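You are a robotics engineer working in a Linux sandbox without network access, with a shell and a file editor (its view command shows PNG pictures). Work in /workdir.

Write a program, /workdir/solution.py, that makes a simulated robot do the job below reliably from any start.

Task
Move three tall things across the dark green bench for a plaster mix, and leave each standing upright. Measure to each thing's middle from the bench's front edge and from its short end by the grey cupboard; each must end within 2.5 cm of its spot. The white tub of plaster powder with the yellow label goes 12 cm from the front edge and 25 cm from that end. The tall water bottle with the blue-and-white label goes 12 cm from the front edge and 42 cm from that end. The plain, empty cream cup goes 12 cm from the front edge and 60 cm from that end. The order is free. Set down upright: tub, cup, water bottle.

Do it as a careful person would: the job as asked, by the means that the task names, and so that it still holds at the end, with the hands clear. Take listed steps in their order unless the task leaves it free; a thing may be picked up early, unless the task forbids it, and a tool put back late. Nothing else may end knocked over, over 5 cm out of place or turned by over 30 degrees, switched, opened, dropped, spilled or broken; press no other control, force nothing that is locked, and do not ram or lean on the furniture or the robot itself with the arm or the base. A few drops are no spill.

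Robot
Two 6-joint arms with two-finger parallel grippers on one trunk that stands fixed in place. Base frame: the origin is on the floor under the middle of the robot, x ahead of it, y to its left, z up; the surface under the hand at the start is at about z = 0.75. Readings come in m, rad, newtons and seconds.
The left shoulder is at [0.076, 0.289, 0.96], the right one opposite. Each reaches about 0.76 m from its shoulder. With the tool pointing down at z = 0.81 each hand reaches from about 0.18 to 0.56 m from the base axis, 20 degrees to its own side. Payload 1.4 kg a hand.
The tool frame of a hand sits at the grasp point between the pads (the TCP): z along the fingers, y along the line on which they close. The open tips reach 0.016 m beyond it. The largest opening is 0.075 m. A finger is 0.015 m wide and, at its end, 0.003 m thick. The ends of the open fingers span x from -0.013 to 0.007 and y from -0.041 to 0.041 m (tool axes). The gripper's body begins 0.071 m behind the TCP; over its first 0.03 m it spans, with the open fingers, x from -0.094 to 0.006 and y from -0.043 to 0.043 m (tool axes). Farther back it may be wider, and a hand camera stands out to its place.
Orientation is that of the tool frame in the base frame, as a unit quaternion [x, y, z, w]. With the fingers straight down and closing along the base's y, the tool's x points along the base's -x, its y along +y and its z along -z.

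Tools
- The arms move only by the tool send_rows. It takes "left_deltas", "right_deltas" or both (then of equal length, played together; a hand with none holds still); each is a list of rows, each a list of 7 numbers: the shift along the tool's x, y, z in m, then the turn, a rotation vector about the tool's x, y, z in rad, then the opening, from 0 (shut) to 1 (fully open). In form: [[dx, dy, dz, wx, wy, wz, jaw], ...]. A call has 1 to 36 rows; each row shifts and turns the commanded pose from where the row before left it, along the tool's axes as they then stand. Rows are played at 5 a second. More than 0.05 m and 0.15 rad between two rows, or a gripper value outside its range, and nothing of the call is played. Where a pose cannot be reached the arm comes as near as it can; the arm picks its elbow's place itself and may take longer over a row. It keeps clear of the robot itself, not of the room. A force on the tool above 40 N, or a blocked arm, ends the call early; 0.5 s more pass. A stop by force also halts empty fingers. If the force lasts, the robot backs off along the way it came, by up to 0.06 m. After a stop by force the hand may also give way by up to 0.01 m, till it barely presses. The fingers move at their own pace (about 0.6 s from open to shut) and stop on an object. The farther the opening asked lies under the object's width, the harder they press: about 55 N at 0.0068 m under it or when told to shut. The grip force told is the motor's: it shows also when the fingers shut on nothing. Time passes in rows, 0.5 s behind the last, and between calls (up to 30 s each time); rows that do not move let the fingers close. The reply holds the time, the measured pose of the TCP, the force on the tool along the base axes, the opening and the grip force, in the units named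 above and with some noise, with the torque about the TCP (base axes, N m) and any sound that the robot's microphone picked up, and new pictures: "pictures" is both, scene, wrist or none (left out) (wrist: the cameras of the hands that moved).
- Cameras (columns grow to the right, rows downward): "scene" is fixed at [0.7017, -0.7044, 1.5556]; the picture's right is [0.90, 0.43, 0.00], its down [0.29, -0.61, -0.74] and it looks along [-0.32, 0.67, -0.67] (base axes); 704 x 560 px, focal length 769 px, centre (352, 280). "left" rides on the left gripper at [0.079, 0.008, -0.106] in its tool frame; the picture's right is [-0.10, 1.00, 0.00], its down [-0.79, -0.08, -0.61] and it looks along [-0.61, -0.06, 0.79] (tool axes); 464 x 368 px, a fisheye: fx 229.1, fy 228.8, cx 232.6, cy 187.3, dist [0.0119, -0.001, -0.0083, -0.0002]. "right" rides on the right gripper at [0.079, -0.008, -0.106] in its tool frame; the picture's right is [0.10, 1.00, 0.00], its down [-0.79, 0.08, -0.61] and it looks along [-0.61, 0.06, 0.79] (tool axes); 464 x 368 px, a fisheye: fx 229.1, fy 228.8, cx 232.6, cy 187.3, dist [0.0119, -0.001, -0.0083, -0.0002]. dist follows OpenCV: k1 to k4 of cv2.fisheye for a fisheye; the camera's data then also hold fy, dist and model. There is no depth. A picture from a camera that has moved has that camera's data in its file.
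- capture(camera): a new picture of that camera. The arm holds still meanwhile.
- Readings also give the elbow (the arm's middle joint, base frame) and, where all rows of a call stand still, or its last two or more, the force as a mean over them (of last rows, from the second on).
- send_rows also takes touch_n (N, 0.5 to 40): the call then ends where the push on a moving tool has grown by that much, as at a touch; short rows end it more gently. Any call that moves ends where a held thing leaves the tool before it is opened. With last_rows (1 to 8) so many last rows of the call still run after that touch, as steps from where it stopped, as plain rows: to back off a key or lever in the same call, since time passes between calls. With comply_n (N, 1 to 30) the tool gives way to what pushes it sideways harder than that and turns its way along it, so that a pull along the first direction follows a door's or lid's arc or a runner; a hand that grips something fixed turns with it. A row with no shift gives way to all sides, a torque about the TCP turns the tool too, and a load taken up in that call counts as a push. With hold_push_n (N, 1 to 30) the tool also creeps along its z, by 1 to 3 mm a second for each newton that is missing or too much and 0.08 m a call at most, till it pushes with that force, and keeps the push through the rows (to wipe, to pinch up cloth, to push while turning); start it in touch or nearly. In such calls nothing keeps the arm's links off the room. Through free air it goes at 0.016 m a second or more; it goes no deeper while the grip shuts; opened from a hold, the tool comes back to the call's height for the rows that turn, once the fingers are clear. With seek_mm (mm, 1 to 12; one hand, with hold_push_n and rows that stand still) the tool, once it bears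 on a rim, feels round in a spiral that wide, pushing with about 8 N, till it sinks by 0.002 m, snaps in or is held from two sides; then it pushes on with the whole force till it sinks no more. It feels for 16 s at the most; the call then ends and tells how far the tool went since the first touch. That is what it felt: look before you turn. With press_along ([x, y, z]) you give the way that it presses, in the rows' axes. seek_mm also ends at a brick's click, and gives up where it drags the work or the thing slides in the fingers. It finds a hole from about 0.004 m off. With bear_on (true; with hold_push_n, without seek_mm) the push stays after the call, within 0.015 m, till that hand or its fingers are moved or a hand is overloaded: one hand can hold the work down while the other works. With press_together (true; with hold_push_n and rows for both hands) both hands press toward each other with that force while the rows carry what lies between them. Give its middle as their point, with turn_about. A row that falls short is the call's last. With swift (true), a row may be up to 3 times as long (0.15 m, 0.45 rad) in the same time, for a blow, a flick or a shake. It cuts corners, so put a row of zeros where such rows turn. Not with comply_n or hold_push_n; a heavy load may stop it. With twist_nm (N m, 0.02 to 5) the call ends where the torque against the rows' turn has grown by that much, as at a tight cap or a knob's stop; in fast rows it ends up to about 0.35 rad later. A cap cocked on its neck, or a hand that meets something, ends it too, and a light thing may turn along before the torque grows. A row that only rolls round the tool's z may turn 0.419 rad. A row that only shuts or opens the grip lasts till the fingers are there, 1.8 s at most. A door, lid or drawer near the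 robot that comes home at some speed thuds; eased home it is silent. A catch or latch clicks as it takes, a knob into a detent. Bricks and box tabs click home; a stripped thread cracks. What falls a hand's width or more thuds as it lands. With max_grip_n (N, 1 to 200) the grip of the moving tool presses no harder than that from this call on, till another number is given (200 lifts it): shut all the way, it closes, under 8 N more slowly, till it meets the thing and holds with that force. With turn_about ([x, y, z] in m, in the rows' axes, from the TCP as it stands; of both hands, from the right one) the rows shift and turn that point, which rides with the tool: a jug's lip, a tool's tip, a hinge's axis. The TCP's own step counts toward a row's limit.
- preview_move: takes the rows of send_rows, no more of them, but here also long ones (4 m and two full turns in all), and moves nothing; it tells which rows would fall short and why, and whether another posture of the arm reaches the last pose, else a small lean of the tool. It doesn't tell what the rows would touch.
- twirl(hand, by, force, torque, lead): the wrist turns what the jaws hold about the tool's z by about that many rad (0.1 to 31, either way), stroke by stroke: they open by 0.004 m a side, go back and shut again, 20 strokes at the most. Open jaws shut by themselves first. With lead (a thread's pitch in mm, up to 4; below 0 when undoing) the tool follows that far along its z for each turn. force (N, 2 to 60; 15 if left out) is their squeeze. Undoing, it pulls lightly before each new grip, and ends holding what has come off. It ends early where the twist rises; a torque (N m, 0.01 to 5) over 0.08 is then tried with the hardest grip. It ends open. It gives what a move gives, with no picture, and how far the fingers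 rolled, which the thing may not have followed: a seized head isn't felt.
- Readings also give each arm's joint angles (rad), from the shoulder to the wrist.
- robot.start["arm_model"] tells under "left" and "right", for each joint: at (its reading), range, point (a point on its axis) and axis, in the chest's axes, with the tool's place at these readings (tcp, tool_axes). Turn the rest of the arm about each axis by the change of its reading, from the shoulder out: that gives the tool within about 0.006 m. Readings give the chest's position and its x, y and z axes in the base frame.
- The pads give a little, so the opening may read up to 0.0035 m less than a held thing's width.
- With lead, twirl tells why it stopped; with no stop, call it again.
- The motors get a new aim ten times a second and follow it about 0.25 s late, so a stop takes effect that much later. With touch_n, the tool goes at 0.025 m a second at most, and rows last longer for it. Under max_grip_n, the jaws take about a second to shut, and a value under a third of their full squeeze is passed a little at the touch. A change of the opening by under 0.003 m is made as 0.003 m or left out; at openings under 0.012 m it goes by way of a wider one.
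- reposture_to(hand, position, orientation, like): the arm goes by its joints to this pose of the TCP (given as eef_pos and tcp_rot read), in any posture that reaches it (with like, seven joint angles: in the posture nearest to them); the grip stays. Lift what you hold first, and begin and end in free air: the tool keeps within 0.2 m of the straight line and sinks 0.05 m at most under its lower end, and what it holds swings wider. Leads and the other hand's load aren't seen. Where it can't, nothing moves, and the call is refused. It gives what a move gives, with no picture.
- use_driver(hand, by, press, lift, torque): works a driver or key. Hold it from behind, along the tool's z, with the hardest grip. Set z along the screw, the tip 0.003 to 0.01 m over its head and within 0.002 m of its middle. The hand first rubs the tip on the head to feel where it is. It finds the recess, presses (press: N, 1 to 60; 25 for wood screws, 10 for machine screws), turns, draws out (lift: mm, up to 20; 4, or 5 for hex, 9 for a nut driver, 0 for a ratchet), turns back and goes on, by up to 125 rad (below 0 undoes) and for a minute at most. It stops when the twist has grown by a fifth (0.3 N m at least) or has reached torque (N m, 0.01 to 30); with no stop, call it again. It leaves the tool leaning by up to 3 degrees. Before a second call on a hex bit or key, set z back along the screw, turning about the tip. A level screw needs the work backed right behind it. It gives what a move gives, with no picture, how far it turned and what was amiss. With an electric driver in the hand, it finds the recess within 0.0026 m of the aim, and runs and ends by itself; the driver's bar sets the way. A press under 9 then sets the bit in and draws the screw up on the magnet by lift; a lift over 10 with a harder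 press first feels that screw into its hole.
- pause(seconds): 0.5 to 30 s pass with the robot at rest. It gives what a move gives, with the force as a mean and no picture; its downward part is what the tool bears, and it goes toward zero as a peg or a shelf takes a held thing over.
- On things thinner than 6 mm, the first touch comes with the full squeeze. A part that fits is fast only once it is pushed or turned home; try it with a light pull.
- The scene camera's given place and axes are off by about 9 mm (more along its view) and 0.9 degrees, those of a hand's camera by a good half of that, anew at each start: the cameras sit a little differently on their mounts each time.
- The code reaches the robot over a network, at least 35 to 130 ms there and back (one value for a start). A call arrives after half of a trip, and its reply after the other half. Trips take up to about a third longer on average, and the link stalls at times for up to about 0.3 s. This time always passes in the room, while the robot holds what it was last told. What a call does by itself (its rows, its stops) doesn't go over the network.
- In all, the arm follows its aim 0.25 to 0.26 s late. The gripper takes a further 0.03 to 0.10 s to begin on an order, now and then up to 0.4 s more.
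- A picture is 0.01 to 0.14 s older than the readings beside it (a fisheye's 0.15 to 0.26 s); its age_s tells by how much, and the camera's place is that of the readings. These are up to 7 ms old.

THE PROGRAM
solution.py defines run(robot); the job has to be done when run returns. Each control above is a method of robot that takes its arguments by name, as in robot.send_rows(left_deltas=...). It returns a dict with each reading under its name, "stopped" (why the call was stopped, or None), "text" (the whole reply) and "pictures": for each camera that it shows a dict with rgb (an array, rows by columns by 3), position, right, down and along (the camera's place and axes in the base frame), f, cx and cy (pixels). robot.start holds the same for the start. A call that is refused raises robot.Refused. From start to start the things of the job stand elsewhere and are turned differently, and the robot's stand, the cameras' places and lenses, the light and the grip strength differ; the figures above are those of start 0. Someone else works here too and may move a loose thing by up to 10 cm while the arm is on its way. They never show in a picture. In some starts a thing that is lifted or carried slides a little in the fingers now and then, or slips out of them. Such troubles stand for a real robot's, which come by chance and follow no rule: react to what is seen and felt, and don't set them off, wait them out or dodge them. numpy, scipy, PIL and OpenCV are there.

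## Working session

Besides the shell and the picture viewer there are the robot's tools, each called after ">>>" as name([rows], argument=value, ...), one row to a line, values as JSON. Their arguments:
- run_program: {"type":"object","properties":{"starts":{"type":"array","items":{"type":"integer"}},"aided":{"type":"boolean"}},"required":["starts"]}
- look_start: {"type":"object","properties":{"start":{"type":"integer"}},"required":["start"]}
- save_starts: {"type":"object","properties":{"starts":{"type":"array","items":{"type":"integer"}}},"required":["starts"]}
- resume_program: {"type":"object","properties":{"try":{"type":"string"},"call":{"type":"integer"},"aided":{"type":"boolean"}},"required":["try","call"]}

Start 0 reads:
time_s: 0.0
left_eef_pos: [0.324, 0.0895, 0.968]
left_tcp_rot: [0.0, 1.0, 0.0, 0.005]
left_ft_force: [0.0, -0.3, -0.1]
left_torque: [-0.03, -0.01, -0.04]
left_opening: 0.0751
left_grasp_force: 0.1
left_joint angles: [0.602, 0.384, 0.0, 1.412, 1.339, 1.576, 0.602]
left_elbow: [0.158, 0.233, 1.2049]
right_eef_pos: [0.2582, -0.4746, 0.9666]
right_tcp_rot: [0.002, 1.0, -0.002, 0.002]
right_ft_force: [0.0, -0.5, 0.2]
right_torque: [0.01, -0.02, 0.02]
right_opening: 0.0751
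right_grasp_force: 0.1
right_joint angles: [-0.623, 0.098, 0.0, 1.775, 1.264, 1.573, -0.62]
right_elbow: [0.0971, -0.3269, 1.2231]
chest position: [-0.0001, 0.0, 0.9602]
chest axes: [[1.0, -0.0002, 0.0], [0.0002, 1.0, 0.0], [0.0, 0.0, 1.0]]
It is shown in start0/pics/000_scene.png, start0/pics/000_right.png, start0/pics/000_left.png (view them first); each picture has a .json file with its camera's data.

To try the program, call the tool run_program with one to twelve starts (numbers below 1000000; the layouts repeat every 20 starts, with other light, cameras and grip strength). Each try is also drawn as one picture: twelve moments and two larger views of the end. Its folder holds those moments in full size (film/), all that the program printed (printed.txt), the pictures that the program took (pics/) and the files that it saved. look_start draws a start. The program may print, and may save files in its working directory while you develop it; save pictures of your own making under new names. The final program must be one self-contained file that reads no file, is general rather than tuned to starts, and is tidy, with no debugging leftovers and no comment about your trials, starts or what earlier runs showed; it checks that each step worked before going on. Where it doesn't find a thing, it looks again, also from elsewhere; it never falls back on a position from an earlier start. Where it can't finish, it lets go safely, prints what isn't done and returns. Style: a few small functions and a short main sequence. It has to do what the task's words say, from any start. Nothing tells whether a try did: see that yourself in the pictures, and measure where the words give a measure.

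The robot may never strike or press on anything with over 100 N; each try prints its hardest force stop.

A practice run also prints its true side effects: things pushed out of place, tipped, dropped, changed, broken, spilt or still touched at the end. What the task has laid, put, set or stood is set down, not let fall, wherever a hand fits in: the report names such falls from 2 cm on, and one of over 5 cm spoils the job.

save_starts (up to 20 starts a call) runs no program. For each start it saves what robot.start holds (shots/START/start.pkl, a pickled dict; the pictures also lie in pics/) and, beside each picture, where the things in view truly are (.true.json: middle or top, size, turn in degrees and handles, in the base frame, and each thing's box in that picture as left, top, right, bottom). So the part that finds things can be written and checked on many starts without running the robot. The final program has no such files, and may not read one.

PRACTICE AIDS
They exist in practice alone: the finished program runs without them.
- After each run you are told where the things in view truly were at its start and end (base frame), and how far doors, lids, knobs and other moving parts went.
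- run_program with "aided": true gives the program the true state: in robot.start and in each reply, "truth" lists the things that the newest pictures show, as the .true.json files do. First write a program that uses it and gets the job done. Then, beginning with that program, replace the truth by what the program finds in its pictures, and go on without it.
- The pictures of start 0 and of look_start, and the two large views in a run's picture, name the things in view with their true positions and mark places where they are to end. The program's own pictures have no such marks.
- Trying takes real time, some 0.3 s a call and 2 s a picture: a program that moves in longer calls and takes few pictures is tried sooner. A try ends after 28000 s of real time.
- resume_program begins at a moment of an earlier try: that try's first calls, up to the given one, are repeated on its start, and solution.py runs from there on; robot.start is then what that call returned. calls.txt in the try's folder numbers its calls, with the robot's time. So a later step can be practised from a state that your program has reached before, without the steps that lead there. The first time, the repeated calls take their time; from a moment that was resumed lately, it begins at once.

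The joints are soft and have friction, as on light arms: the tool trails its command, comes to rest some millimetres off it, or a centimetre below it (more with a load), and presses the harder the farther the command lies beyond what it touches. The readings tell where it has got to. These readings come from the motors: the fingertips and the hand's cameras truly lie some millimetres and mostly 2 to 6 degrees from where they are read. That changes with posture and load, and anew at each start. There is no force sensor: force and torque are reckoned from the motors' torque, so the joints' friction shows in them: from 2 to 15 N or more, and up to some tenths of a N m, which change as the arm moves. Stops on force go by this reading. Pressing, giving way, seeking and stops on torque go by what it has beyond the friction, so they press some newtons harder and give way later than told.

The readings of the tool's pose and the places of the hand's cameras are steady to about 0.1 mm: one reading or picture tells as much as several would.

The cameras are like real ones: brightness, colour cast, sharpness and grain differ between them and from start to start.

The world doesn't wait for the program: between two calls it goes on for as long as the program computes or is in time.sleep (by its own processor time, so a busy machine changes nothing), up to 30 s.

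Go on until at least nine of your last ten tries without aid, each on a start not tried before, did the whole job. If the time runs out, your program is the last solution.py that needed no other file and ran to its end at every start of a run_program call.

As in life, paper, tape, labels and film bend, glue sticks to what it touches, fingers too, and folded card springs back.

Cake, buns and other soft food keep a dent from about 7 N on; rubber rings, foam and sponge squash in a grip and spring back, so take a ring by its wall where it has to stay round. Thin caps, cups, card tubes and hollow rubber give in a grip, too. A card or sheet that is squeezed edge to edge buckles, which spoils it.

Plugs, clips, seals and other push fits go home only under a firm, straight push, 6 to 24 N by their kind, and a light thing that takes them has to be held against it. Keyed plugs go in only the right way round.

```bash
cd /workdir; ls -laR . | head -50; cat start0/pics/*.json; nproc; python3 -V; python3 -c "import cv2, scipy, numpy; print(cv2.__version__, scipy.__version__, numpy.__version__)"
```

```text
.:
total 16
drwxr-xr-x  4 agent agent 4096 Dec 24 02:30 .
drwxr-xr-x 22 root  root  4096 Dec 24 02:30 ..
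drwxr-xr-x  2 agent agent 4096 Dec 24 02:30 pics
drwxr-xr-x  3 agent agent 4096 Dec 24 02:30 start0

./pics:
total 8
drwxr-xr-x 2 agent agent 4096 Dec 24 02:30 .
drwxr-xr-x 4 agent agent 4096 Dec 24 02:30 ..

./start0:
total 12
drwxr-xr-x 3 agent agent 4096 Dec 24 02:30 .
drwxr-xr-x 4 agent agent 4096 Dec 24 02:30 ..
drwxr-xr-x 2 agent agent 4096 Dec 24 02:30 pics

./start0/pics:
total 1072
drwxr-xr-x 2 agent agent   4096 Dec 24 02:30 .
drwxr-xr-x 3 agent agent   4096 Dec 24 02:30 ..
-rw-r--r-- 1 agent agent    276 Jan  1  1970 000_left.json
-rw-r--r-- 1 agent agent 231496 Jan  1  1970 000_left.png
-rw-r--r-- 1 agent agent    277 Jan  1  1970 000_right.json
-rw-r--r-- 1 agent agent 256386 Jan  1  1970 000_right.png
-rw-r--r-- 1 agent agent    197 Jan  1  1970 000_scene.json
-rw-r--r-- 1 agent agent 582687 Jan  1  1970 000_scene.png
{"position": [0.243, 0.0972, 1.0726], "right": [0.0971, 0.9953, -0.0002], "down": [0.7811, -0.0761, 0.6197], "along": [0.6168, -0.0604, -0.7848], "f": 229.1, "cx": 232.6, "cy": 187.3, "fy": 228.8, "dist": [0.0119, -0.001, -0.0083, -0.0002], "model": "fisheye", "age_s": 0.187}{"position": [0.1787, -0.4805, 1.0726], "right": [-0.0935, 0.9956, -0.0058], "down": [0.7856, 0.0774, 0.6138], "along": [0.6116, 0.0529, -0.7894], "f": 229.1, "cx": 232.6, "cy": 187.3, "fy": 228.8, "dist": [0.0119, -0.001, -0.0083, -0.0002], "model": "fisheye", "age_s": 0.212}{"position": [0.7017, -0.7044, 1.5556], "right": [0.903, 0.4296, 0.0], "down": [0.2895, -0.6085, -0.7388], "along": [-0.3174, 0.6672, -0.6739], "f": 769.3, "cx": 352.0, "cy": 280.0, "age_s": 0.039}2
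Python 3.13.15
4.12.0 1.16.1 2.3.5
```

View /workdir/start0/pics/000_scene.png

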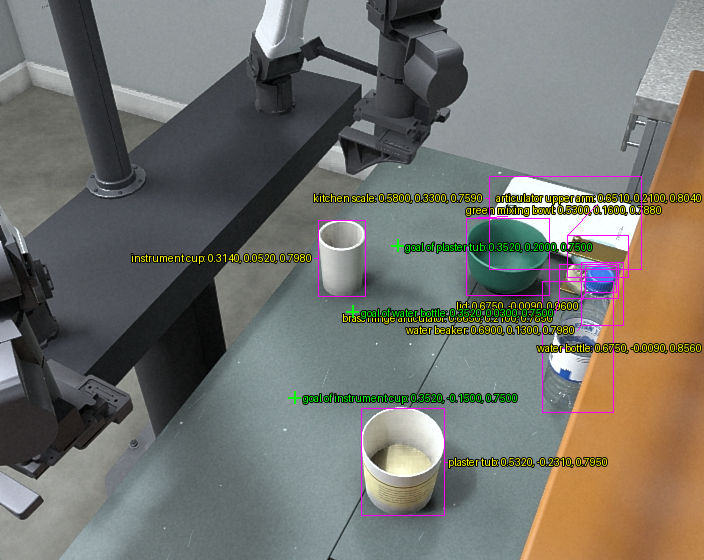

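View /workdir/start0/pics/000_right.png

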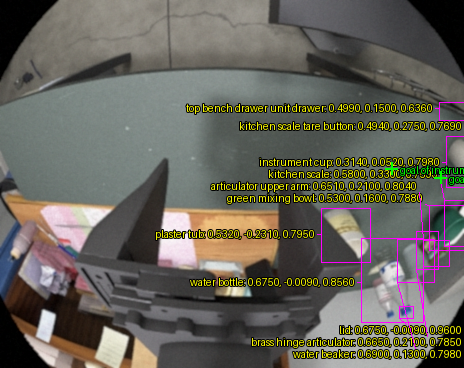

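View /workdir/start0/pics/000_left.png

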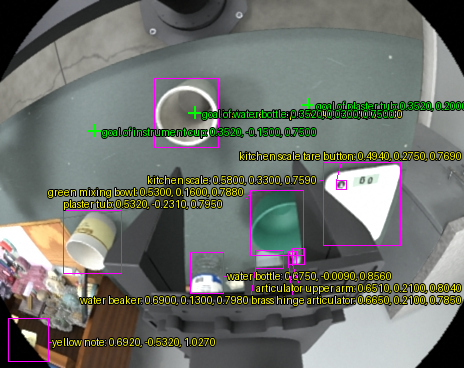

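>>> save_starts(starts=[0,1,2,3,4,5,6,7,8,9,10,11,12,13,14,15,16,17,18,19])

```text
shots/0: start.pkl, pics/000_scene.true.json, pics/000_right.true.json, pics/000_left.true.json
shots/1: start.pkl, pics/000_scene.true.json, pics/000_right.true.json, pics/000_left.true.json
shots/2: start.pkl, pics/000_scene.true.json, pics/000_right.true.json, pics/000_left.true.json
shots/3: start.pkl, pics/000_scene.true.json, pics/000_right.true.json, pics/000_left.true.json
shots/4: start.pkl, pics/000_scene.true.json, pics/000_right.true.json, pics/000_left.true.json
shots/5: start.pkl, pics/000_scene.true.json, pics/000_right.true.json, pics/000_left.true.json
shots/6: start.pkl, pics/000_scene.true.json, pics/000_right.true.json, pics/000_left.true.json
shots/7: start.pkl, pics/000_scene.true.json, pics/000_right.true.json, pics/000_left.true.json
shots/8: start.pkl, pics/000_scene.true.json, pics/000_right.true.json, pics/000_left.true.json
shots/9: start.pkl, pics/000_scene.true.json, pics/000_right.true.json, pics/000_left.true.json
shots/10: start.pkl, pics/000_scene.true.json, pics/000_right.true.json, pics/000_left.true.json
shots/11: start.pkl, pics/000_scene.true.json, pics/000_right.true.json, pics/000_left.true.json
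shots/12: start.pkl, pics/000_scene.true.json, pics/000_right.true.json, pics/000_left.true.json
shots/13: start.pkl, pics/000_scene.true.json, pics/000_right.true.json, pics/000_left.true.json
shots/14: start.pkl, pics/000_scene.true.json, pics/000_right.true.json, pics/000_left.true.json
shots/15: start.pkl, pics/000_scene.true.json, pics/000_right.true.json, pics/000_left.true.json
shots/16: start.pkl, pics/000_scene.true.json, pics/000_right.true.json, pics/000_left.true.json
shots/17: start.pkl, pics/000_scene.true.json, pics/000_right.true.json, pics/000_left.true.json
shots/18: start.pkl, pics/000_scene.true.json, pics/000_right.true.json, pics/000_left.true.json
shots/19: start.pkl, pics/000_scene.true.json, pics/000_right.true.json, pics/000_left.true.json
```

```bash
cd /workdir; ls -R shots/0; cat shots/0/pics/000_scene.true.json; echo; python3 -c "
import pickle, pprint
s=pickle.load(open('shots/0/start.pkl','rb'))
for k,v in s.items():
    if k=='pictures':
        for c,p in v.items(): print(c,{a:(b.shape if a=='rgb' else b) for a,b in p.items()})
    else: print(k,':'); pprint.pprint(v,width=200)
"
```

```text
shots/0:
pics
start.pkl

shots/0/pics:
000_left.json
000_left.png
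000_left.true.json
000_right.json
000_right.png
000_right.true.json
000_scene.json
000_scene.png
000_scene.true.json
{"time_s": 0.0, "things": [{"name": "plaster tub", "centre": [0.532, -0.231, 0.795], "size": [0.092, 0.09, 0.09], "yaw": -90.0, "tilt": 0, "foot_top_z": [0.75, 0.84], "box": [361, 408, 444, 515]}, {"name": "workbench", "top": [0.595, -0.29, 0.75], "size": [1.48, 0.73], "yaw": -90.0}, {"name": "instrument cup", "centre": [0.314, 0.052, 0.798], "size": [0.068, 0.066, 0.095], "yaw": 36.0, "tilt": 0, "foot_top_z": [0.75, 0.845], "box": [318, 220, 365, 296]}, {"name": "water bottle", "centre": [0.675, -0.009, 0.856], "size": [0.064, 0.064, 0.213], "yaw": 168.0, "tilt": 0, "foot_top_z": [0.75, 0.963], "box": [542, 281, 613, 412]}, {"name": "green mixing bowl", "centre": [0.53, 0.16, 0.788], "size": [0.12, 0.117, 0.076], "yaw": -90.0, "tilt": 0, "foot_top_z": [0.75, 0.826], "box": [466, 218, 549, 295]}, {"name": "kitchen scale tare button", "centre": [0.494, 0.275, 0.769], "handles": [[0.494, 0.275, 0.771]], "moves": "slides", "axis": [0.0, 0.0, -1.0], "now": -0.0, "shut_open": [0.0, 0.002]}, {"name": "lid", "centre": [0.675, -0.009, 0.96], "size": [0.032, 0.032, 0.013], "yaw": 168.0, "tilt": 0, "foot_top_z": [0.953, 0.966], "box": [585, 266, 616, 292]}, {"name": "top bench drawer unit drawer", "centre": [0.499, 0.15, 0.636], "handles": [[0.242, 0.15, 0.65]], "moves": "slides", "axis": [-1.0, 0.0, 0.0], "now": 0.0, "shut_open": [0.0, 0.495]}, {"name": "articulator upper arm", "centre": [0.651, 0.21, 0.804], "handles": [[0.619, 0.21, 0.831]], "moves": "turns", "axis": [0.0, 1.0, 0.0], "pivot": [0.71, 0.21, 0.816], "now": -0.0, "shut_open": [0.0, 115.0], "box": [567, 235, 628, 277]}, {"name": "kitchen scale", "centre": [0.58, 0.33, 0.759], "size": [0.17, 0.22, 0.018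], "yaw": -90.0, "tilt": 0, "foot_top_z": [0.75, 0.768], "box": [489, 176, 641, 269]}, {"name": "brass hinge articulator", "centre": [0.665, 0.21, 0.785], "size": [0.063, 0.1, 0.07], "yaw": -90.0, "tilt": 0, "foot_top_z": [0.75, 0.82], "box": [559, 264, 618, 298]}, {"name": "water beaker", "centre": [0.69, 0.13, 0.798], "size": [0.072, 0.07, 0.095], "yaw": -90.0, "tilt": 0, "foot_top_z": [0.75, 0.845], "box": [581, 262, 623, 325]}, {"name": "yellow note", "centre": [0.692, -0.532, 1.027], "size": [0.084, 0.058, 0.005], "yaw": -90.0, "tilt": 90, "foot_top_z": [0.998, 1.057]}]}
stopped :
None
text :
('time_s: 0.0\n'
 'left_eef_pos: [0.324, 0.0895, 0.968]\n'
 'left_tcp_rot: [0.0, 1.0, 0.0, 0.005]\n'
 'left_ft_force: [0.0, -0.3, -0.1]\n'
 'left_torque: [-0.03, -0.01, -0.04]\n'
 'left_opening: 0.0751\n'
 'left_grasp_force: 0.1\n'
 'left_joint angles: [0.602, 0.384, 0.0, 1.412, 1.339, 1.576, 0.602]\n'
 'left_elbow: [0.158, 0.233, 1.2049]\n'
 'right_eef_pos: [0.2582, -0.4746, 0.9666]\n'
 'right_tcp_rot: [0.002, 1.0, -0.002, 0.002]\n'
 'right_ft_force: [0.0, -0.5, 0.2]\n'
 'right_torque: [0.01, -0.02, 0.02]\n'
 'right_opening: 0.0751\n'
 'right_grasp_force: 0.1\n'
 'right_joint angles: [-0.623, 0.098, 0.0, 1.775, 1.264, 1.573, -0.62]\n'
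 'right_elbow: [0.0971, -0.3269, 1.2231]\n'
 'chest position: [-0.0001, 0.0, 0.9602]\n'
 'chest axes: [[1.0, -0.0002, 0.0], [0.0002, 1.0, 0.0], [0.0, 0.0, 1.0]]')
time_s :
0.0
left_eef_pos :
[0.324, 0.0895, 0.968]
left_tcp_rot :
[0.0, 1.0, 0.0, 0.005]
left_ft_force :
[0.0, -0.3, -0.1]
left_torque :
[-0.03, -0.01, -0.04]
left_opening :
0.0751
left_grasp_force :
0.1
left_joint angles :
[0.602, 0.384, 0.0, 1.412, 1.339, 1.576, 0.602]
left_elbow :
[0.158, 0.233, 1.2049]
right_eef_pos :
[0.2582, -0.4746, 0.9666]
right_tcp_rot :
[0.002, 1.0, -0.002, 0.002]
right_ft_force :
[0.0, -0.5, 0.2]
right_torque :
[0.01, -0.02, 0.02]
right_opening :
0.0751
right_grasp_force :
0.1
right_joint angles :
[-0.623, 0.098, 0.0, 1.775, 1.264, 1.573, -0.62]
right_elbow :
[0.0971, -0.3269, 1.2231]
chest position :
[-0.0001, 0.0, 0.9602]
chest axes :
[[1.0, -0.0002, 0.0], [0.0002, 1.0, 0.0], [0.0, 0.0, 1.0]]
scene {'position': array([ 0.7017, -0.7044,  1.5556]), 'right': array([0.903 , 0.4296, 0.    ]), 'down': array([ 0.2895, -0.6085, -0.7388]), 'along': array([-0.3174,  0.6672, -0.6739]), 'f': 769.3, 'cx': 352.0, 'cy': 280.0, 'age_s': 0.039, 'rgb': (560, 704, 3)}
right {'position': array([ 0.1787, -0.4805,  1.0726]), 'right': array([-0.0935,  0.9956, -0.0058]), 'down': array([0.7856, 0.0774, 0.6138]), 'along': array([ 0.6116,  0.0529, -0.7894]), 'f': 229.1, 'cx': 232.6, 'cy': 187.3, 'fy': 228.8, 'dist': array([ 0.0119, -0.001 , -0.0083, -0.0002]), 'model': 'fisheye', 'age_s': 0.212, 'rgb': (368, 464, 3)}
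left {'position': array([0.243 , 0.0972, 1.0726]), 'right': array([ 9.710e-02,  9.953e-01, -2.000e-04]), 'down': array([ 0.7811, -0.0761,  0.6197]), 'along': array([ 0.6168, -0.0604, -0.7848]), 'f': 229.1, 'cx': 232.6, 'cy': 187.3, 'fy': 228.8, 'dist': array([ 0.0119, -0.001 , -0.0083, -0.0002]), 'model': 'fisheye', 'age_s': 0.187, 'rgb': (368, 464, 3)}
arm_model :
{'left': {'at': [0.60196, 0.3831, 0.0, 1.41249, 1.33797, 1.57673, 0.60301],
          'axis': [[0.0, 0.0, -1.0], [0.5663, 0.8242, 0.0], [0.0, 0.0, 0.0], [0.5663, 0.8242, 0.0], [0.5663, 0.8242, 0.0], [0.8242, -0.5662, 0.0079], [-0.0099, -0.0004, 1.0]],
          'point': [[0.06, 0.3, -0.0409], [0.0765, 0.2887, 0.0], [0.0765, 0.2887, 0.0], [0.1578, 0.2328, 0.2449], [0.3657, 0.09, 0.2487], [0.3988, 0.0673, 0.175], [0.3666, 0.0897, 0.1394]],
          'range': [[-2.58309, 3.01942], [-1.53589, 2.05949], [0.0, 0.0], [0.03491, 3.05433], [-1.53589, 1.53589], [0.03491, 3.10669], [-2.05949, 2.05949]],
          'slides': [False, False, False, False, False, False, False],
          'tcp': [0.3238, 0.0897, 0.008],
          'tool_axes': [[-1.0, -0.0011, -0.0099], [-0.0011, 1.0, 0.0004], [0.0099, 0.0004, -1.0]]},
 'right': {'at': [-0.62378, 0.09809, 0.0, 1.77465, 1.26432, 1.57219, -0.62012],
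           'axis': [[0.0, 0.0, 1.0], [0.5841, 0.8117, 0.0], [0.0, 0.0, 0.0], [0.5841, 0.8117, 0.0], [0.5841, 0.8117, 0.0], [-0.8117, 0.5841, -0.0045], [0.0028, -0.0038, -1.0]],
           'point': [[0.06, -0.3, -0.0409], [0.0762, -0.3117, 0.0], [0.0762, -0.3117, 0.0], [0.0972, -0.3268, 0.2627], [0.3016, -0.4738, 0.2472], [0.3339, -0.4971, 0.1733], [0.3019, -0.4742, 0.1379]],
           'range': [[-2.58309, 3.01942], [-1.53589, 2.05949], [0.0, 0.0], [0.03491, 3.05433], [-1.53589, 1.53589], [0.03491, 3.10669], [-2.05949, 2.05949]],
           'slides': [False, False, False, False, False, False, False],
           'tcp': [0.2583, -0.4745, 0.0067],
           'tool_axes': [[-1.0, 0.0037, -0.0028], [0.0037, 1.0, -0.0038], [0.0028, -0.0038, -1.0]]}}
```

```bash
cd /workdir; mkdir -p v; python3 -c "
import pickle, numpy as np, cv2
ims=[]
for i in range(20):
    s=pickle.load(open(f'shots/{i}/start.pkl','rb'))
    im=s['pictures']['scene']['rgb'].copy()
    cv2.putText(im,str(i),(10,30),0,1,(255,0,0),2)
    ims.append(im)
for k in range(5):
    a=ims[4*k:4*k+4]
    cv2.imwrite(f'v/scene{k}.png',np.vstack([np.hstack(a[:2]),np.hstack(a[2:])])[...,::-1])
"
```

```text
(no output)
```

View /workdir/v/scene0.png

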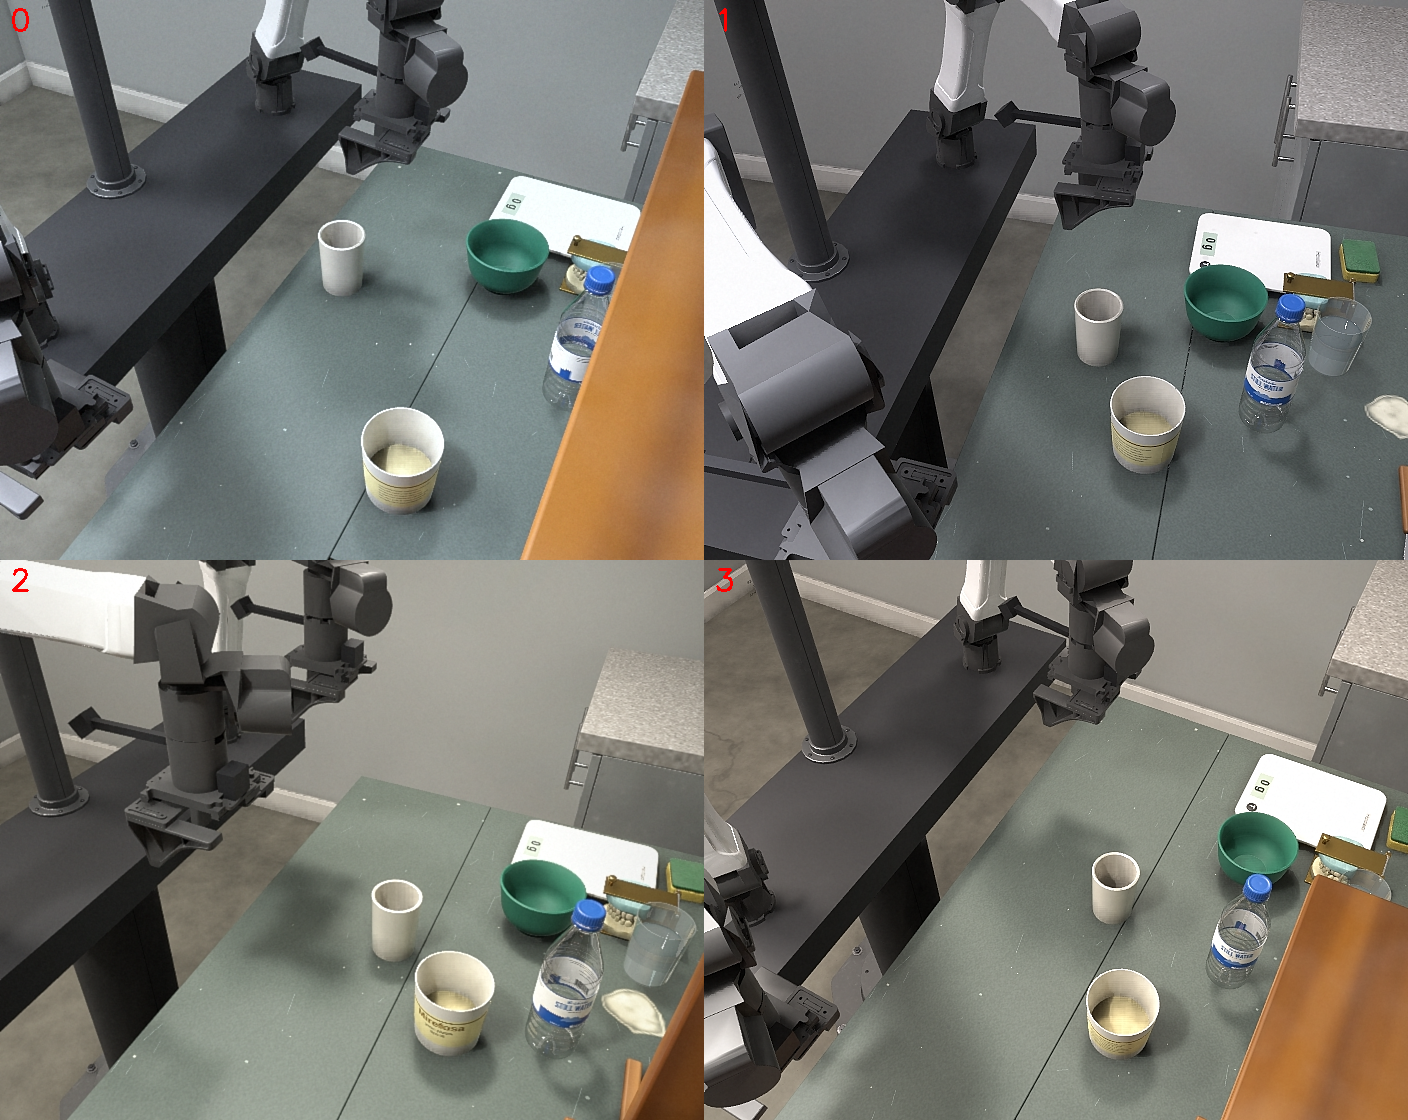

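View /workdir/v/scene1.png

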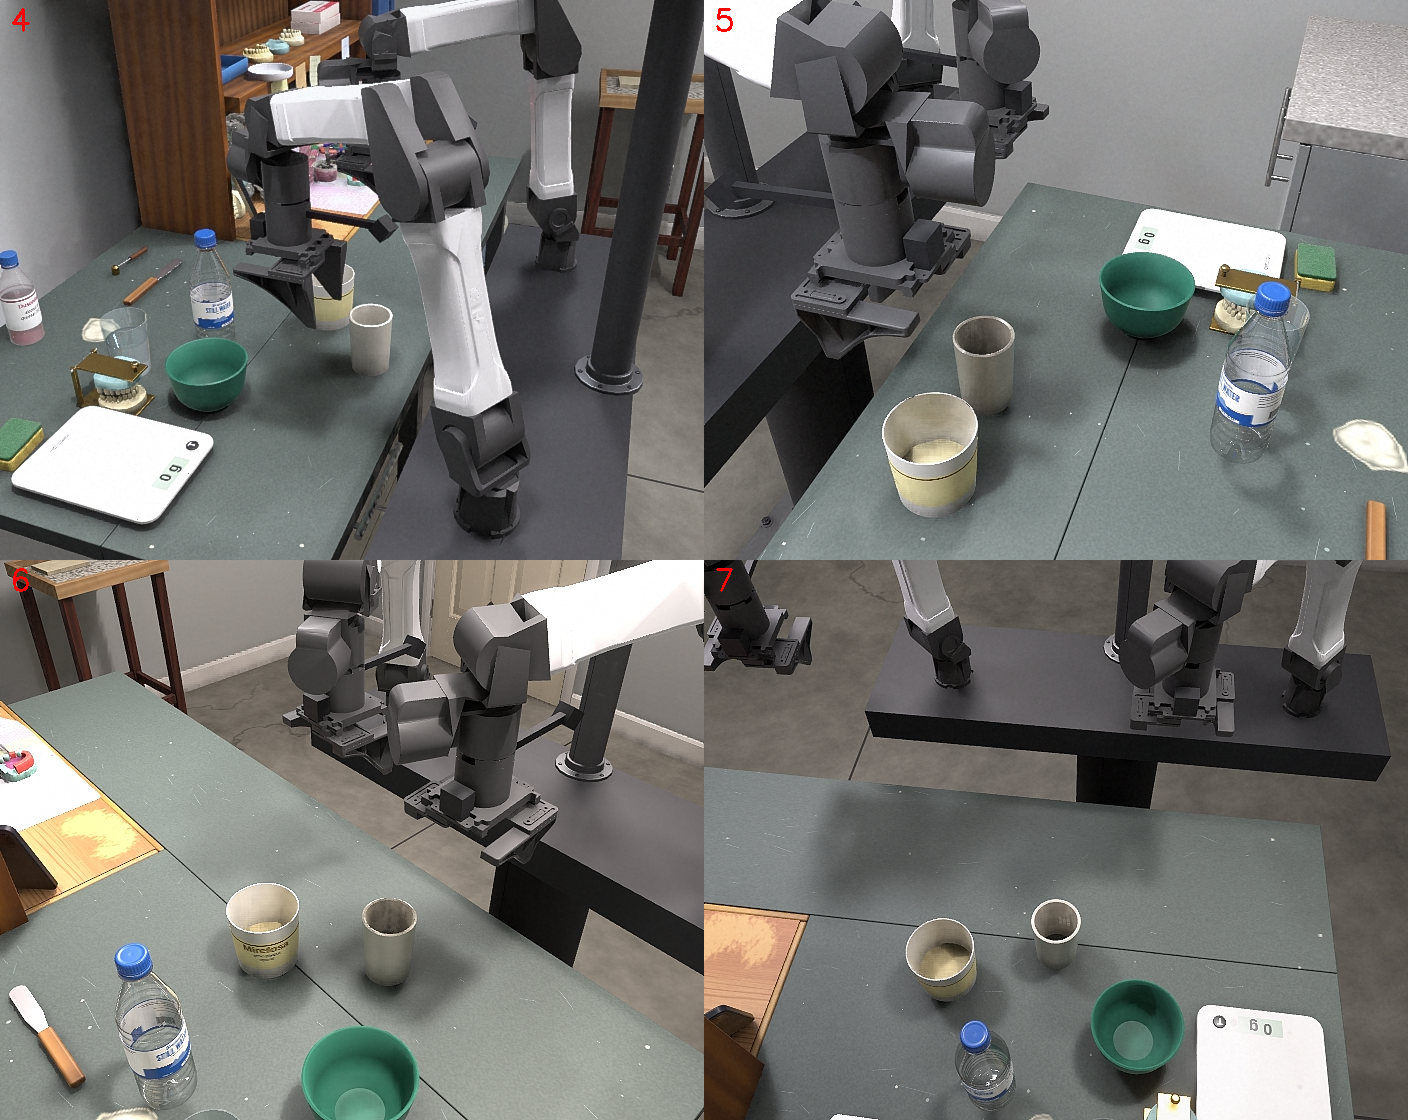

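```bash
cd /workdir; cat > summary.py <<'E'
import pickle, json, numpy as np
for i in range(20):
    s=pickle.load(open(f'shots/{i}/start.pkl','rb'))
    T={}
    for c in ['scene','left','right']:
        for t in json.load(open(f'shots/{i}/pics/000_{c}.true.json'))['things']: T.setdefault(t['name'],t)
    p=s['pictures']['scene']
    print(i,'bench',T['workbench']['top'],T['workbench']['yaw'],T['workbench']['size'],'cam',p['position'],p['along'],p['f'], 'chest',s['chest position'])
    print('   ',*[(n[:12],T[n]['centre'][:2],T[n]['size']) for n in ['plaster tub','instrument cup','water bottle'] if n in T])
    print('   ',*[(n[:12],T[n]['centre'][:2]) for n in T if n in ['green mixing bowl','kitchen scale','water beaker','brass hinge articulator']], s['left_eef_pos'],s['right_eef_pos'])
    if i==0: n0=set(T); print(n0)
    else: print('    extra',set(T)-n0)
E
python3 summary.py
```

```text
0 bench [0.595, -0.29, 0.75] -90.0 [1.48, 0.73] cam [ 0.7017 -0.7044  1.5556] [-0.3174  0.6672 -0.6739] 769.3 chest [-0.0001, 0.0, 0.9602]
    ('plaster tub', [0.532, -0.231], [0.092, 0.09, 0.09]) ('instrument c', [0.314, 0.052], [0.068, 0.066, 0.095]) ('water bottle', [0.675, -0.009], [0.064, 0.064, 0.213])
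    ('green mixing', [0.53, 0.16]) ('kitchen scal', [0.58, 0.33]) ('brass hinge ', [0.665, 0.21]) ('water beaker', [0.69, 0.13]) [0.324, 0.0895, 0.968] [0.2582, -0.4746, 0.9666]
{'plaster tub', 'kitchen scale', 'instrument cup', 'kitchen scale tare button', 'top bench drawer unit drawer', 'green mixing bowl', 'water beaker', 'workbench', 'water bottle', 'brass hinge articulator', 'articulator upper arm', 'lid', 'yellow note'}
1 bench [0.595, -0.34, 0.75] -90.0 [1.48, 0.73] cam [ 0.5231 -0.7191  1.59  ] [-0.1778  0.7062 -0.6853] 769.3 chest [0.0001, 0.0, 0.96]
    ('plaster tub', [0.462, -0.13], [0.092, 0.09, 0.09]) ('instrument c', [0.368, 0.021], [0.068, 0.066, 0.095]) ('water bottle', [0.609, -0.041], [0.064, 0.064, 0.213])
    ('green mixing', [0.537, 0.11]) ('kitchen scal', [0.587, 0.28]) ('brass hinge ', [0.672, 0.16]) ('water beaker', [0.697, 0.08]) [0.3202, 0.0893, 0.9686] [0.2472, -0.4797, 1.0167]
    extra set()
2 bench [0.645, -0.29, 0.75] -90.0 [1.48, 0.73] cam [ 0.7108 -0.5931  1.4049] [-0.3241  0.7327 -0.5985] 641.9 chest [0.0001, -0.0002, 0.9599]
    ('plaster tub', [0.622, -0.078], [0.092, 0.09, 0.09]) ('instrument c', [0.51, 0.028], [0.068, 0.066, 0.095]) ('water bottle', [0.743, -0.039], [0.064, 0.064, 0.213])
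    [0.2995, 0.1458, 1.0276] [0.3021, -0.1397, 0.9911]
    extra set()
3 bench [0.595, -0.29, 0.75] -90.0 [1.48, 0.73] cam [ 0.6795 -0.5783  1.6741] [-0.2972  0.5479 -0.7819] 722.5 chest [-0.0, 0.0001, 0.9599]
    ('plaster tub', [0.564, -0.181], [0.092, 0.09, 0.09]) ('instrument c', [0.471, -0.004], [0.068, 0.066, 0.095]) ('water bottle', [0.663, -0.024], [0.064, 0.064, 0.213])
    ('green mixing', [0.632, 0.16]) [0.3076, 0.1298, 0.9893] [0.2557, -0.4732, 0.965]
    extra set()
4 bench [0.595, -0.34, 0.75] -90.0 [1.48, 0.73] cam [-0.0085  0.8907  1.4747] [ 0.2826 -0.8228 -0.493 ] 769.3 chest [0.0001, -0.0, 0.9601]
    ('plaster tub', [0.426, -0.168], [0.092, 0.09, 0.09]) ('instrument c', [0.311, -0.058], [0.068, 0.066, 0.095]) ('water bottle', [0.565, -0.014], [0.064, 0.064, 0.213])
    ('green mixing', [0.508, 0.11]) ('kitchen scal', [0.558, 0.28]) ('brass hinge ', [0.643, 0.16]) ('water beaker', [0.668, 0.08]) [0.313, 0.114, 0.9687] [0.2867, -0.1688, 1.004]
    extra set()
5 bench [0.595, -0.39, 0.75] -90.0 [1.48, 0.73] cam [ 0.6246 -0.7006  1.4188] [-0.24    0.7536 -0.6119] 769.3 chest [-0.0001, -0.0, 0.96]
    ('plaster tub', [0.355, -0.259], [0.092, 0.09, 0.09]) ('instrument c', [0.355, -0.125], [0.068, 0.066, 0.095]) ('water bottle', [0.644, -0.097], [0.064, 0.064, 0.213])
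    ('green mixing', [0.497, 0.06]) ('kitchen scal', [0.547, 0.23]) ('brass hinge ', [0.632, 0.11]) ('water beaker', [0.657, 0.03]) [0.2705, 0.0285, 0.9676] [0.2933, -0.2629, 0.9675]
    extra set()
6 bench [0.595, -0.34, 0.75] -90.0 [1.48, 0.73] cam [0.8672 0.4565 1.4491] [-0.5391 -0.5642 -0.6254] 690.0 chest [-0.0001, -0.0, 0.9599]
    ('plaster tub', [0.515, -0.1], [0.092, 0.09, 0.09]) ('instrument c', [0.412, 0.024], [0.068, 0.066, 0.095]) ('water bottle', [0.715, -0.017], [0.064, 0.064, 0.213])
    ('green mixing', [0.58, 0.153]) ('kitchen scal', [0.63, 0.323]) [0.3192, 0.0958, 0.9688] [0.3036, -0.135, 0.9678]
    extra set()
7 bench [0.595, -0.39, 0.75] -90.0 [1.48, 0.73] cam [0.9482 0.007  1.6682] [-0.5729 -0.0754 -0.8161] 674.2 chest [-0.0, -0.0001, 0.9602]
    ('plaster tub', [0.571, -0.212], [0.092, 0.09, 0.09]) ('instrument c', [0.513, -0.061], [0.068, 0.066, 0.095]) ('water bottle', [0.72, -0.121], [0.064, 0.064, 0.213])
    ('green mixing', [0.636, 0.06]) [0.2634, 0.0761, 1.0137] [0.2253, -0.5014, 1.0269]
    extra set()
8 bench [0.545, -0.39, 0.75] -90.0 [1.48, 0.73] cam [ 0.0055 -0.121   1.7337] [ 0.3346 -0.0074 -0.9423] 769.3 chest [-0.0, 0.0001, 0.9599]
    ('plaster tub', [0.44, -0.365], [0.092, 0.09, 0.09]) ('instrument c', [0.293, -0.128], [0.068, 0.066, 0.095]) ('water bottle', [0.478, -0.137], [0.064, 0.064, 0.213])
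    ('green mixing', [0.474, 0.06]) ('kitchen scal', [0.524, 0.23]) ('brass hinge ', [0.609, 0.11]) ('water beaker', [0.634, 0.03]) [0.2728, 0.0179, 0.9686] [0.3519, -0.3303, 0.9681]
    extra {'black phone', 'white plastic dish'}
9 bench [0.645, -0.34, 0.75] -90.0 [1.48, 0.73] cam [0.454  0.5966 1.4246] [-0.0752 -0.7788 -0.6227] 670.3 chest [0.0, -0.0, 0.96]
    ('plaster tub', [0.536, -0.193], [0.092, 0.09, 0.09]) ('instrument c', [0.374, 0.036], [0.068, 0.066, 0.095]) ('water bottle', [0.69, -0.051], [0.064, 0.064, 0.213])
    ('green mixing', [0.583, 0.11]) [0.2597, 0.0822, 0.9951] [0.2775, -0.1853, 1.0285]
    extra set()
10 bench [0.595, -0.34, 0.75] -90.0 [1.48, 0.73] cam [ 1.2000e-03 -9.9100e-02  2.0795e+00] [ 0.309   0.0613 -0.9491] 769.3 chest [0.0001, -0.0001, 0.96]
    ('plaster tub', [0.669, -0.255], [0.092, 0.09, 0.09]) ('instrument c', [0.455, -0.073], [0.068, 0.066, 0.095]) ('water bottle', [0.669, -0.074], [0.064, 0.064, 0.213])
    ('green mixing', [0.646, 0.11]) [0.268, 0.057, 0.9682] [0.3183, -0.2333, 0.9679]
    extra set()
11 bench [0.645, -0.34, 0.75] -90.0 [1.48, 0.73] cam [ 0.5534 -0.6994  1.4758] [-0.1248  0.7118 -0.6912] 698.9 chest [-0.0002, 0.0, 0.9599]
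    ('plaster tub', [0.712, -0.216], [0.092, 0.09, 0.09]) ('instrument c', [0.496, -0.014], [0.068, 0.066, 0.095]) ('water bottle', [0.716, -0.009], [0.064, 0.064, 0.213])
    ('green mixing', [0.63, 0.158]) [0.3206, 0.0999, 0.9681] [0.3416, -0.1978, 0.9682]
    extra set()
12 bench [0.392, -0.308, 0.75] -135.0 [1.48, 0.73] cam [ 0.2448 -0.1197  1.7328] [ 0.1535  0.0311 -0.9877] 600.4 chest [-0.0001, 0.0001, 0.96]
    ('plaster tub', [0.506, -0.321], [0.092, 0.09, 0.09]) ('instrument c', [0.532, 0.073], [0.068, 0.066, 0.095]) ('water bottle', [0.674, -0.129], [0.064, 0.064, 0.213])
    [0.3134, 0.1143, 0.9685] [0.3083, -0.1266, 1.0005]
    extra {'black phone'}
13 bench [0.595, -0.39, 0.75] -90.0 [1.48, 0.73] cam [0.7647 0.4878 1.4936] [-0.4138 -0.6289 -0.6582] 618.2 chest [0.0001, 0.0001, 0.9602]
    ('plaster tub', [0.651, -0.248], [0.092, 0.09, 0.09]) ('instrument c', [0.424, -0.123], [0.068, 0.066, 0.095]) ('water bottle', [0.725, -0.076], [0.064, 0.064, 0.213])
    ('green mixing', [0.614, 0.06]) [0.2724, 0.022, 0.9688] [0.3113, -0.2409, 1.0134]
    extra set()
14 bench [0.392, -0.308, 0.75] -135.0 [1.48, 0.73] cam [0.8409 0.4934 1.4302] [-0.4302 -0.6366 -0.6401] 605.3 chest [-0.0, 0.0001, 0.96]
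    ('plaster tub', [0.455, -0.317], [0.092, 0.09, 0.09]) ('instrument c', [0.455, -0.057], [0.068, 0.066, 0.095]) ('water bottle', [0.776, -0.258], [0.064, 0.064, 0.213])
    [0.2679, 0.0566, 0.9685] [0.3319, -0.214, 0.9681]
    extra {'pair of casts in bite', 'black phone', 'plaster mixing spatula', 'blue job tray', 'bagged cast', 'pink wax wad', 'grey phone stand', 'white plastic dish'}
15 bench [0.595, -0.34, 0.75] -90.0 [1.48, 0.73] cam [-0.61   -2.0498  2.3378] [ 0.368   0.7562 -0.5411] 769.3 chest [-0.0001, -0.0, 0.96]
    ('plaster tub', [0.589, -0.172], [0.092, 0.09, 0.09]) ('instrument c', [0.465, 0.032], [0.068, 0.066, 0.095]) ('water bottle', [0.66, -0.002], [0.064, 0.064, 0.213])
    ('green mixing', [0.58, 0.165]) ('kitchen scal', [0.63, 0.335]) [0.3067, 0.1263, 0.9674] [0.3446, -0.1925, 0.9678]
    extra set()
16 bench [0.595, -0.39, 0.75] -90.0 [1.48, 0.73] cam [0.7903 0.7121 1.7758] [-0.327  -0.6549 -0.6813] 769.3 chest [-0.0001, 0.0002, 0.96]
    ('plaster tub', [0.494, -0.166], [0.092, 0.09, 0.09]) ('instrument c', [0.379, -0.034], [0.068, 0.066, 0.095]) ('water bottle', [0.722, -0.107], [0.064, 0.064, 0.213])
    ('green mixing', [0.58, 0.095]) ('kitchen scal', [0.63, 0.265]) ('brass hinge ', [0.715, 0.145]) [0.3226, 0.0889, 0.9676] [0.2797, -0.1816, 1.0262]
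    extra set()
17 bench [0.595, -0.34, 0.75] -90.0 [1.48, 0.73] cam [0.4803 0.6136 1.448 ] [-0.1434 -0.771  -0.6205] 638.9 chest [0.0, -0.0001, 0.96]
    ('plaster tub', [0.434, -0.237], [0.092, 0.09, 0.09]) ('instrument c', [0.474, -0.01], [0.068, 0.066, 0.095]) ('water bottle', [0.68, -0.059], [0.064, 0.064, 0.213])
    ('green mixing', [0.537, 0.11]) ('kitchen scal', [0.587, 0.28]) [0.2657, 0.0685, 0.9682] [0.338, -0.2019, 0.9678]
    extra set()
18 bench [0.595, -0.39, 0.75] -90.0 [1.48, 0.73] cam [ 0.9251 -0.151   1.6801] [-0.575   0.0161 -0.818 ] 725.3 chest [0.0001, -0.0001, 0.96]
    ('plaster tub', [0.558, -0.359], [0.092, 0.09, 0.09]) ('instrument c', [0.39, -0.169], [0.068, 0.066, 0.095]) ('water bottle', [0.659, -0.138], [0.064, 0.064, 0.213])
    ('green mixing', [0.48, 0.06]) ('kitchen scal', [0.53, 0.23]) ('brass hinge ', [0.615, 0.11]) ('water beaker', [0.64, 0.03]) [0.2725, 0.0302, 0.9688] [0.2009, -0.5209, 0.9677]
    extra set()
19 bench [0.645, -0.34, 0.75] -90.0 [1.48, 0.73] cam [ 0.6782 -0.8315  1.4611] [-0.2431  0.7606 -0.6019] 769.3 chest [0.0, 0.0, 0.96]
    ('plaster tub', [0.594, -0.301], [0.092, 0.09, 0.09]) ('instrument c', [0.486, -0.101], [0.068, 0.066, 0.095]) ('water bottle', [0.681, -0.037], [0.064, 0.064, 0.213])
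    ('green mixing', [0.529, 0.11]) ('kitchen scal', [0.579, 0.28]) ('brass hinge ', [0.664, 0.16]) ('water beaker', [0.689, 0.08]) [0.322, 0.0946, 0.9681] [0.2325, -0.4963, 0.9882]
    extra set()
```

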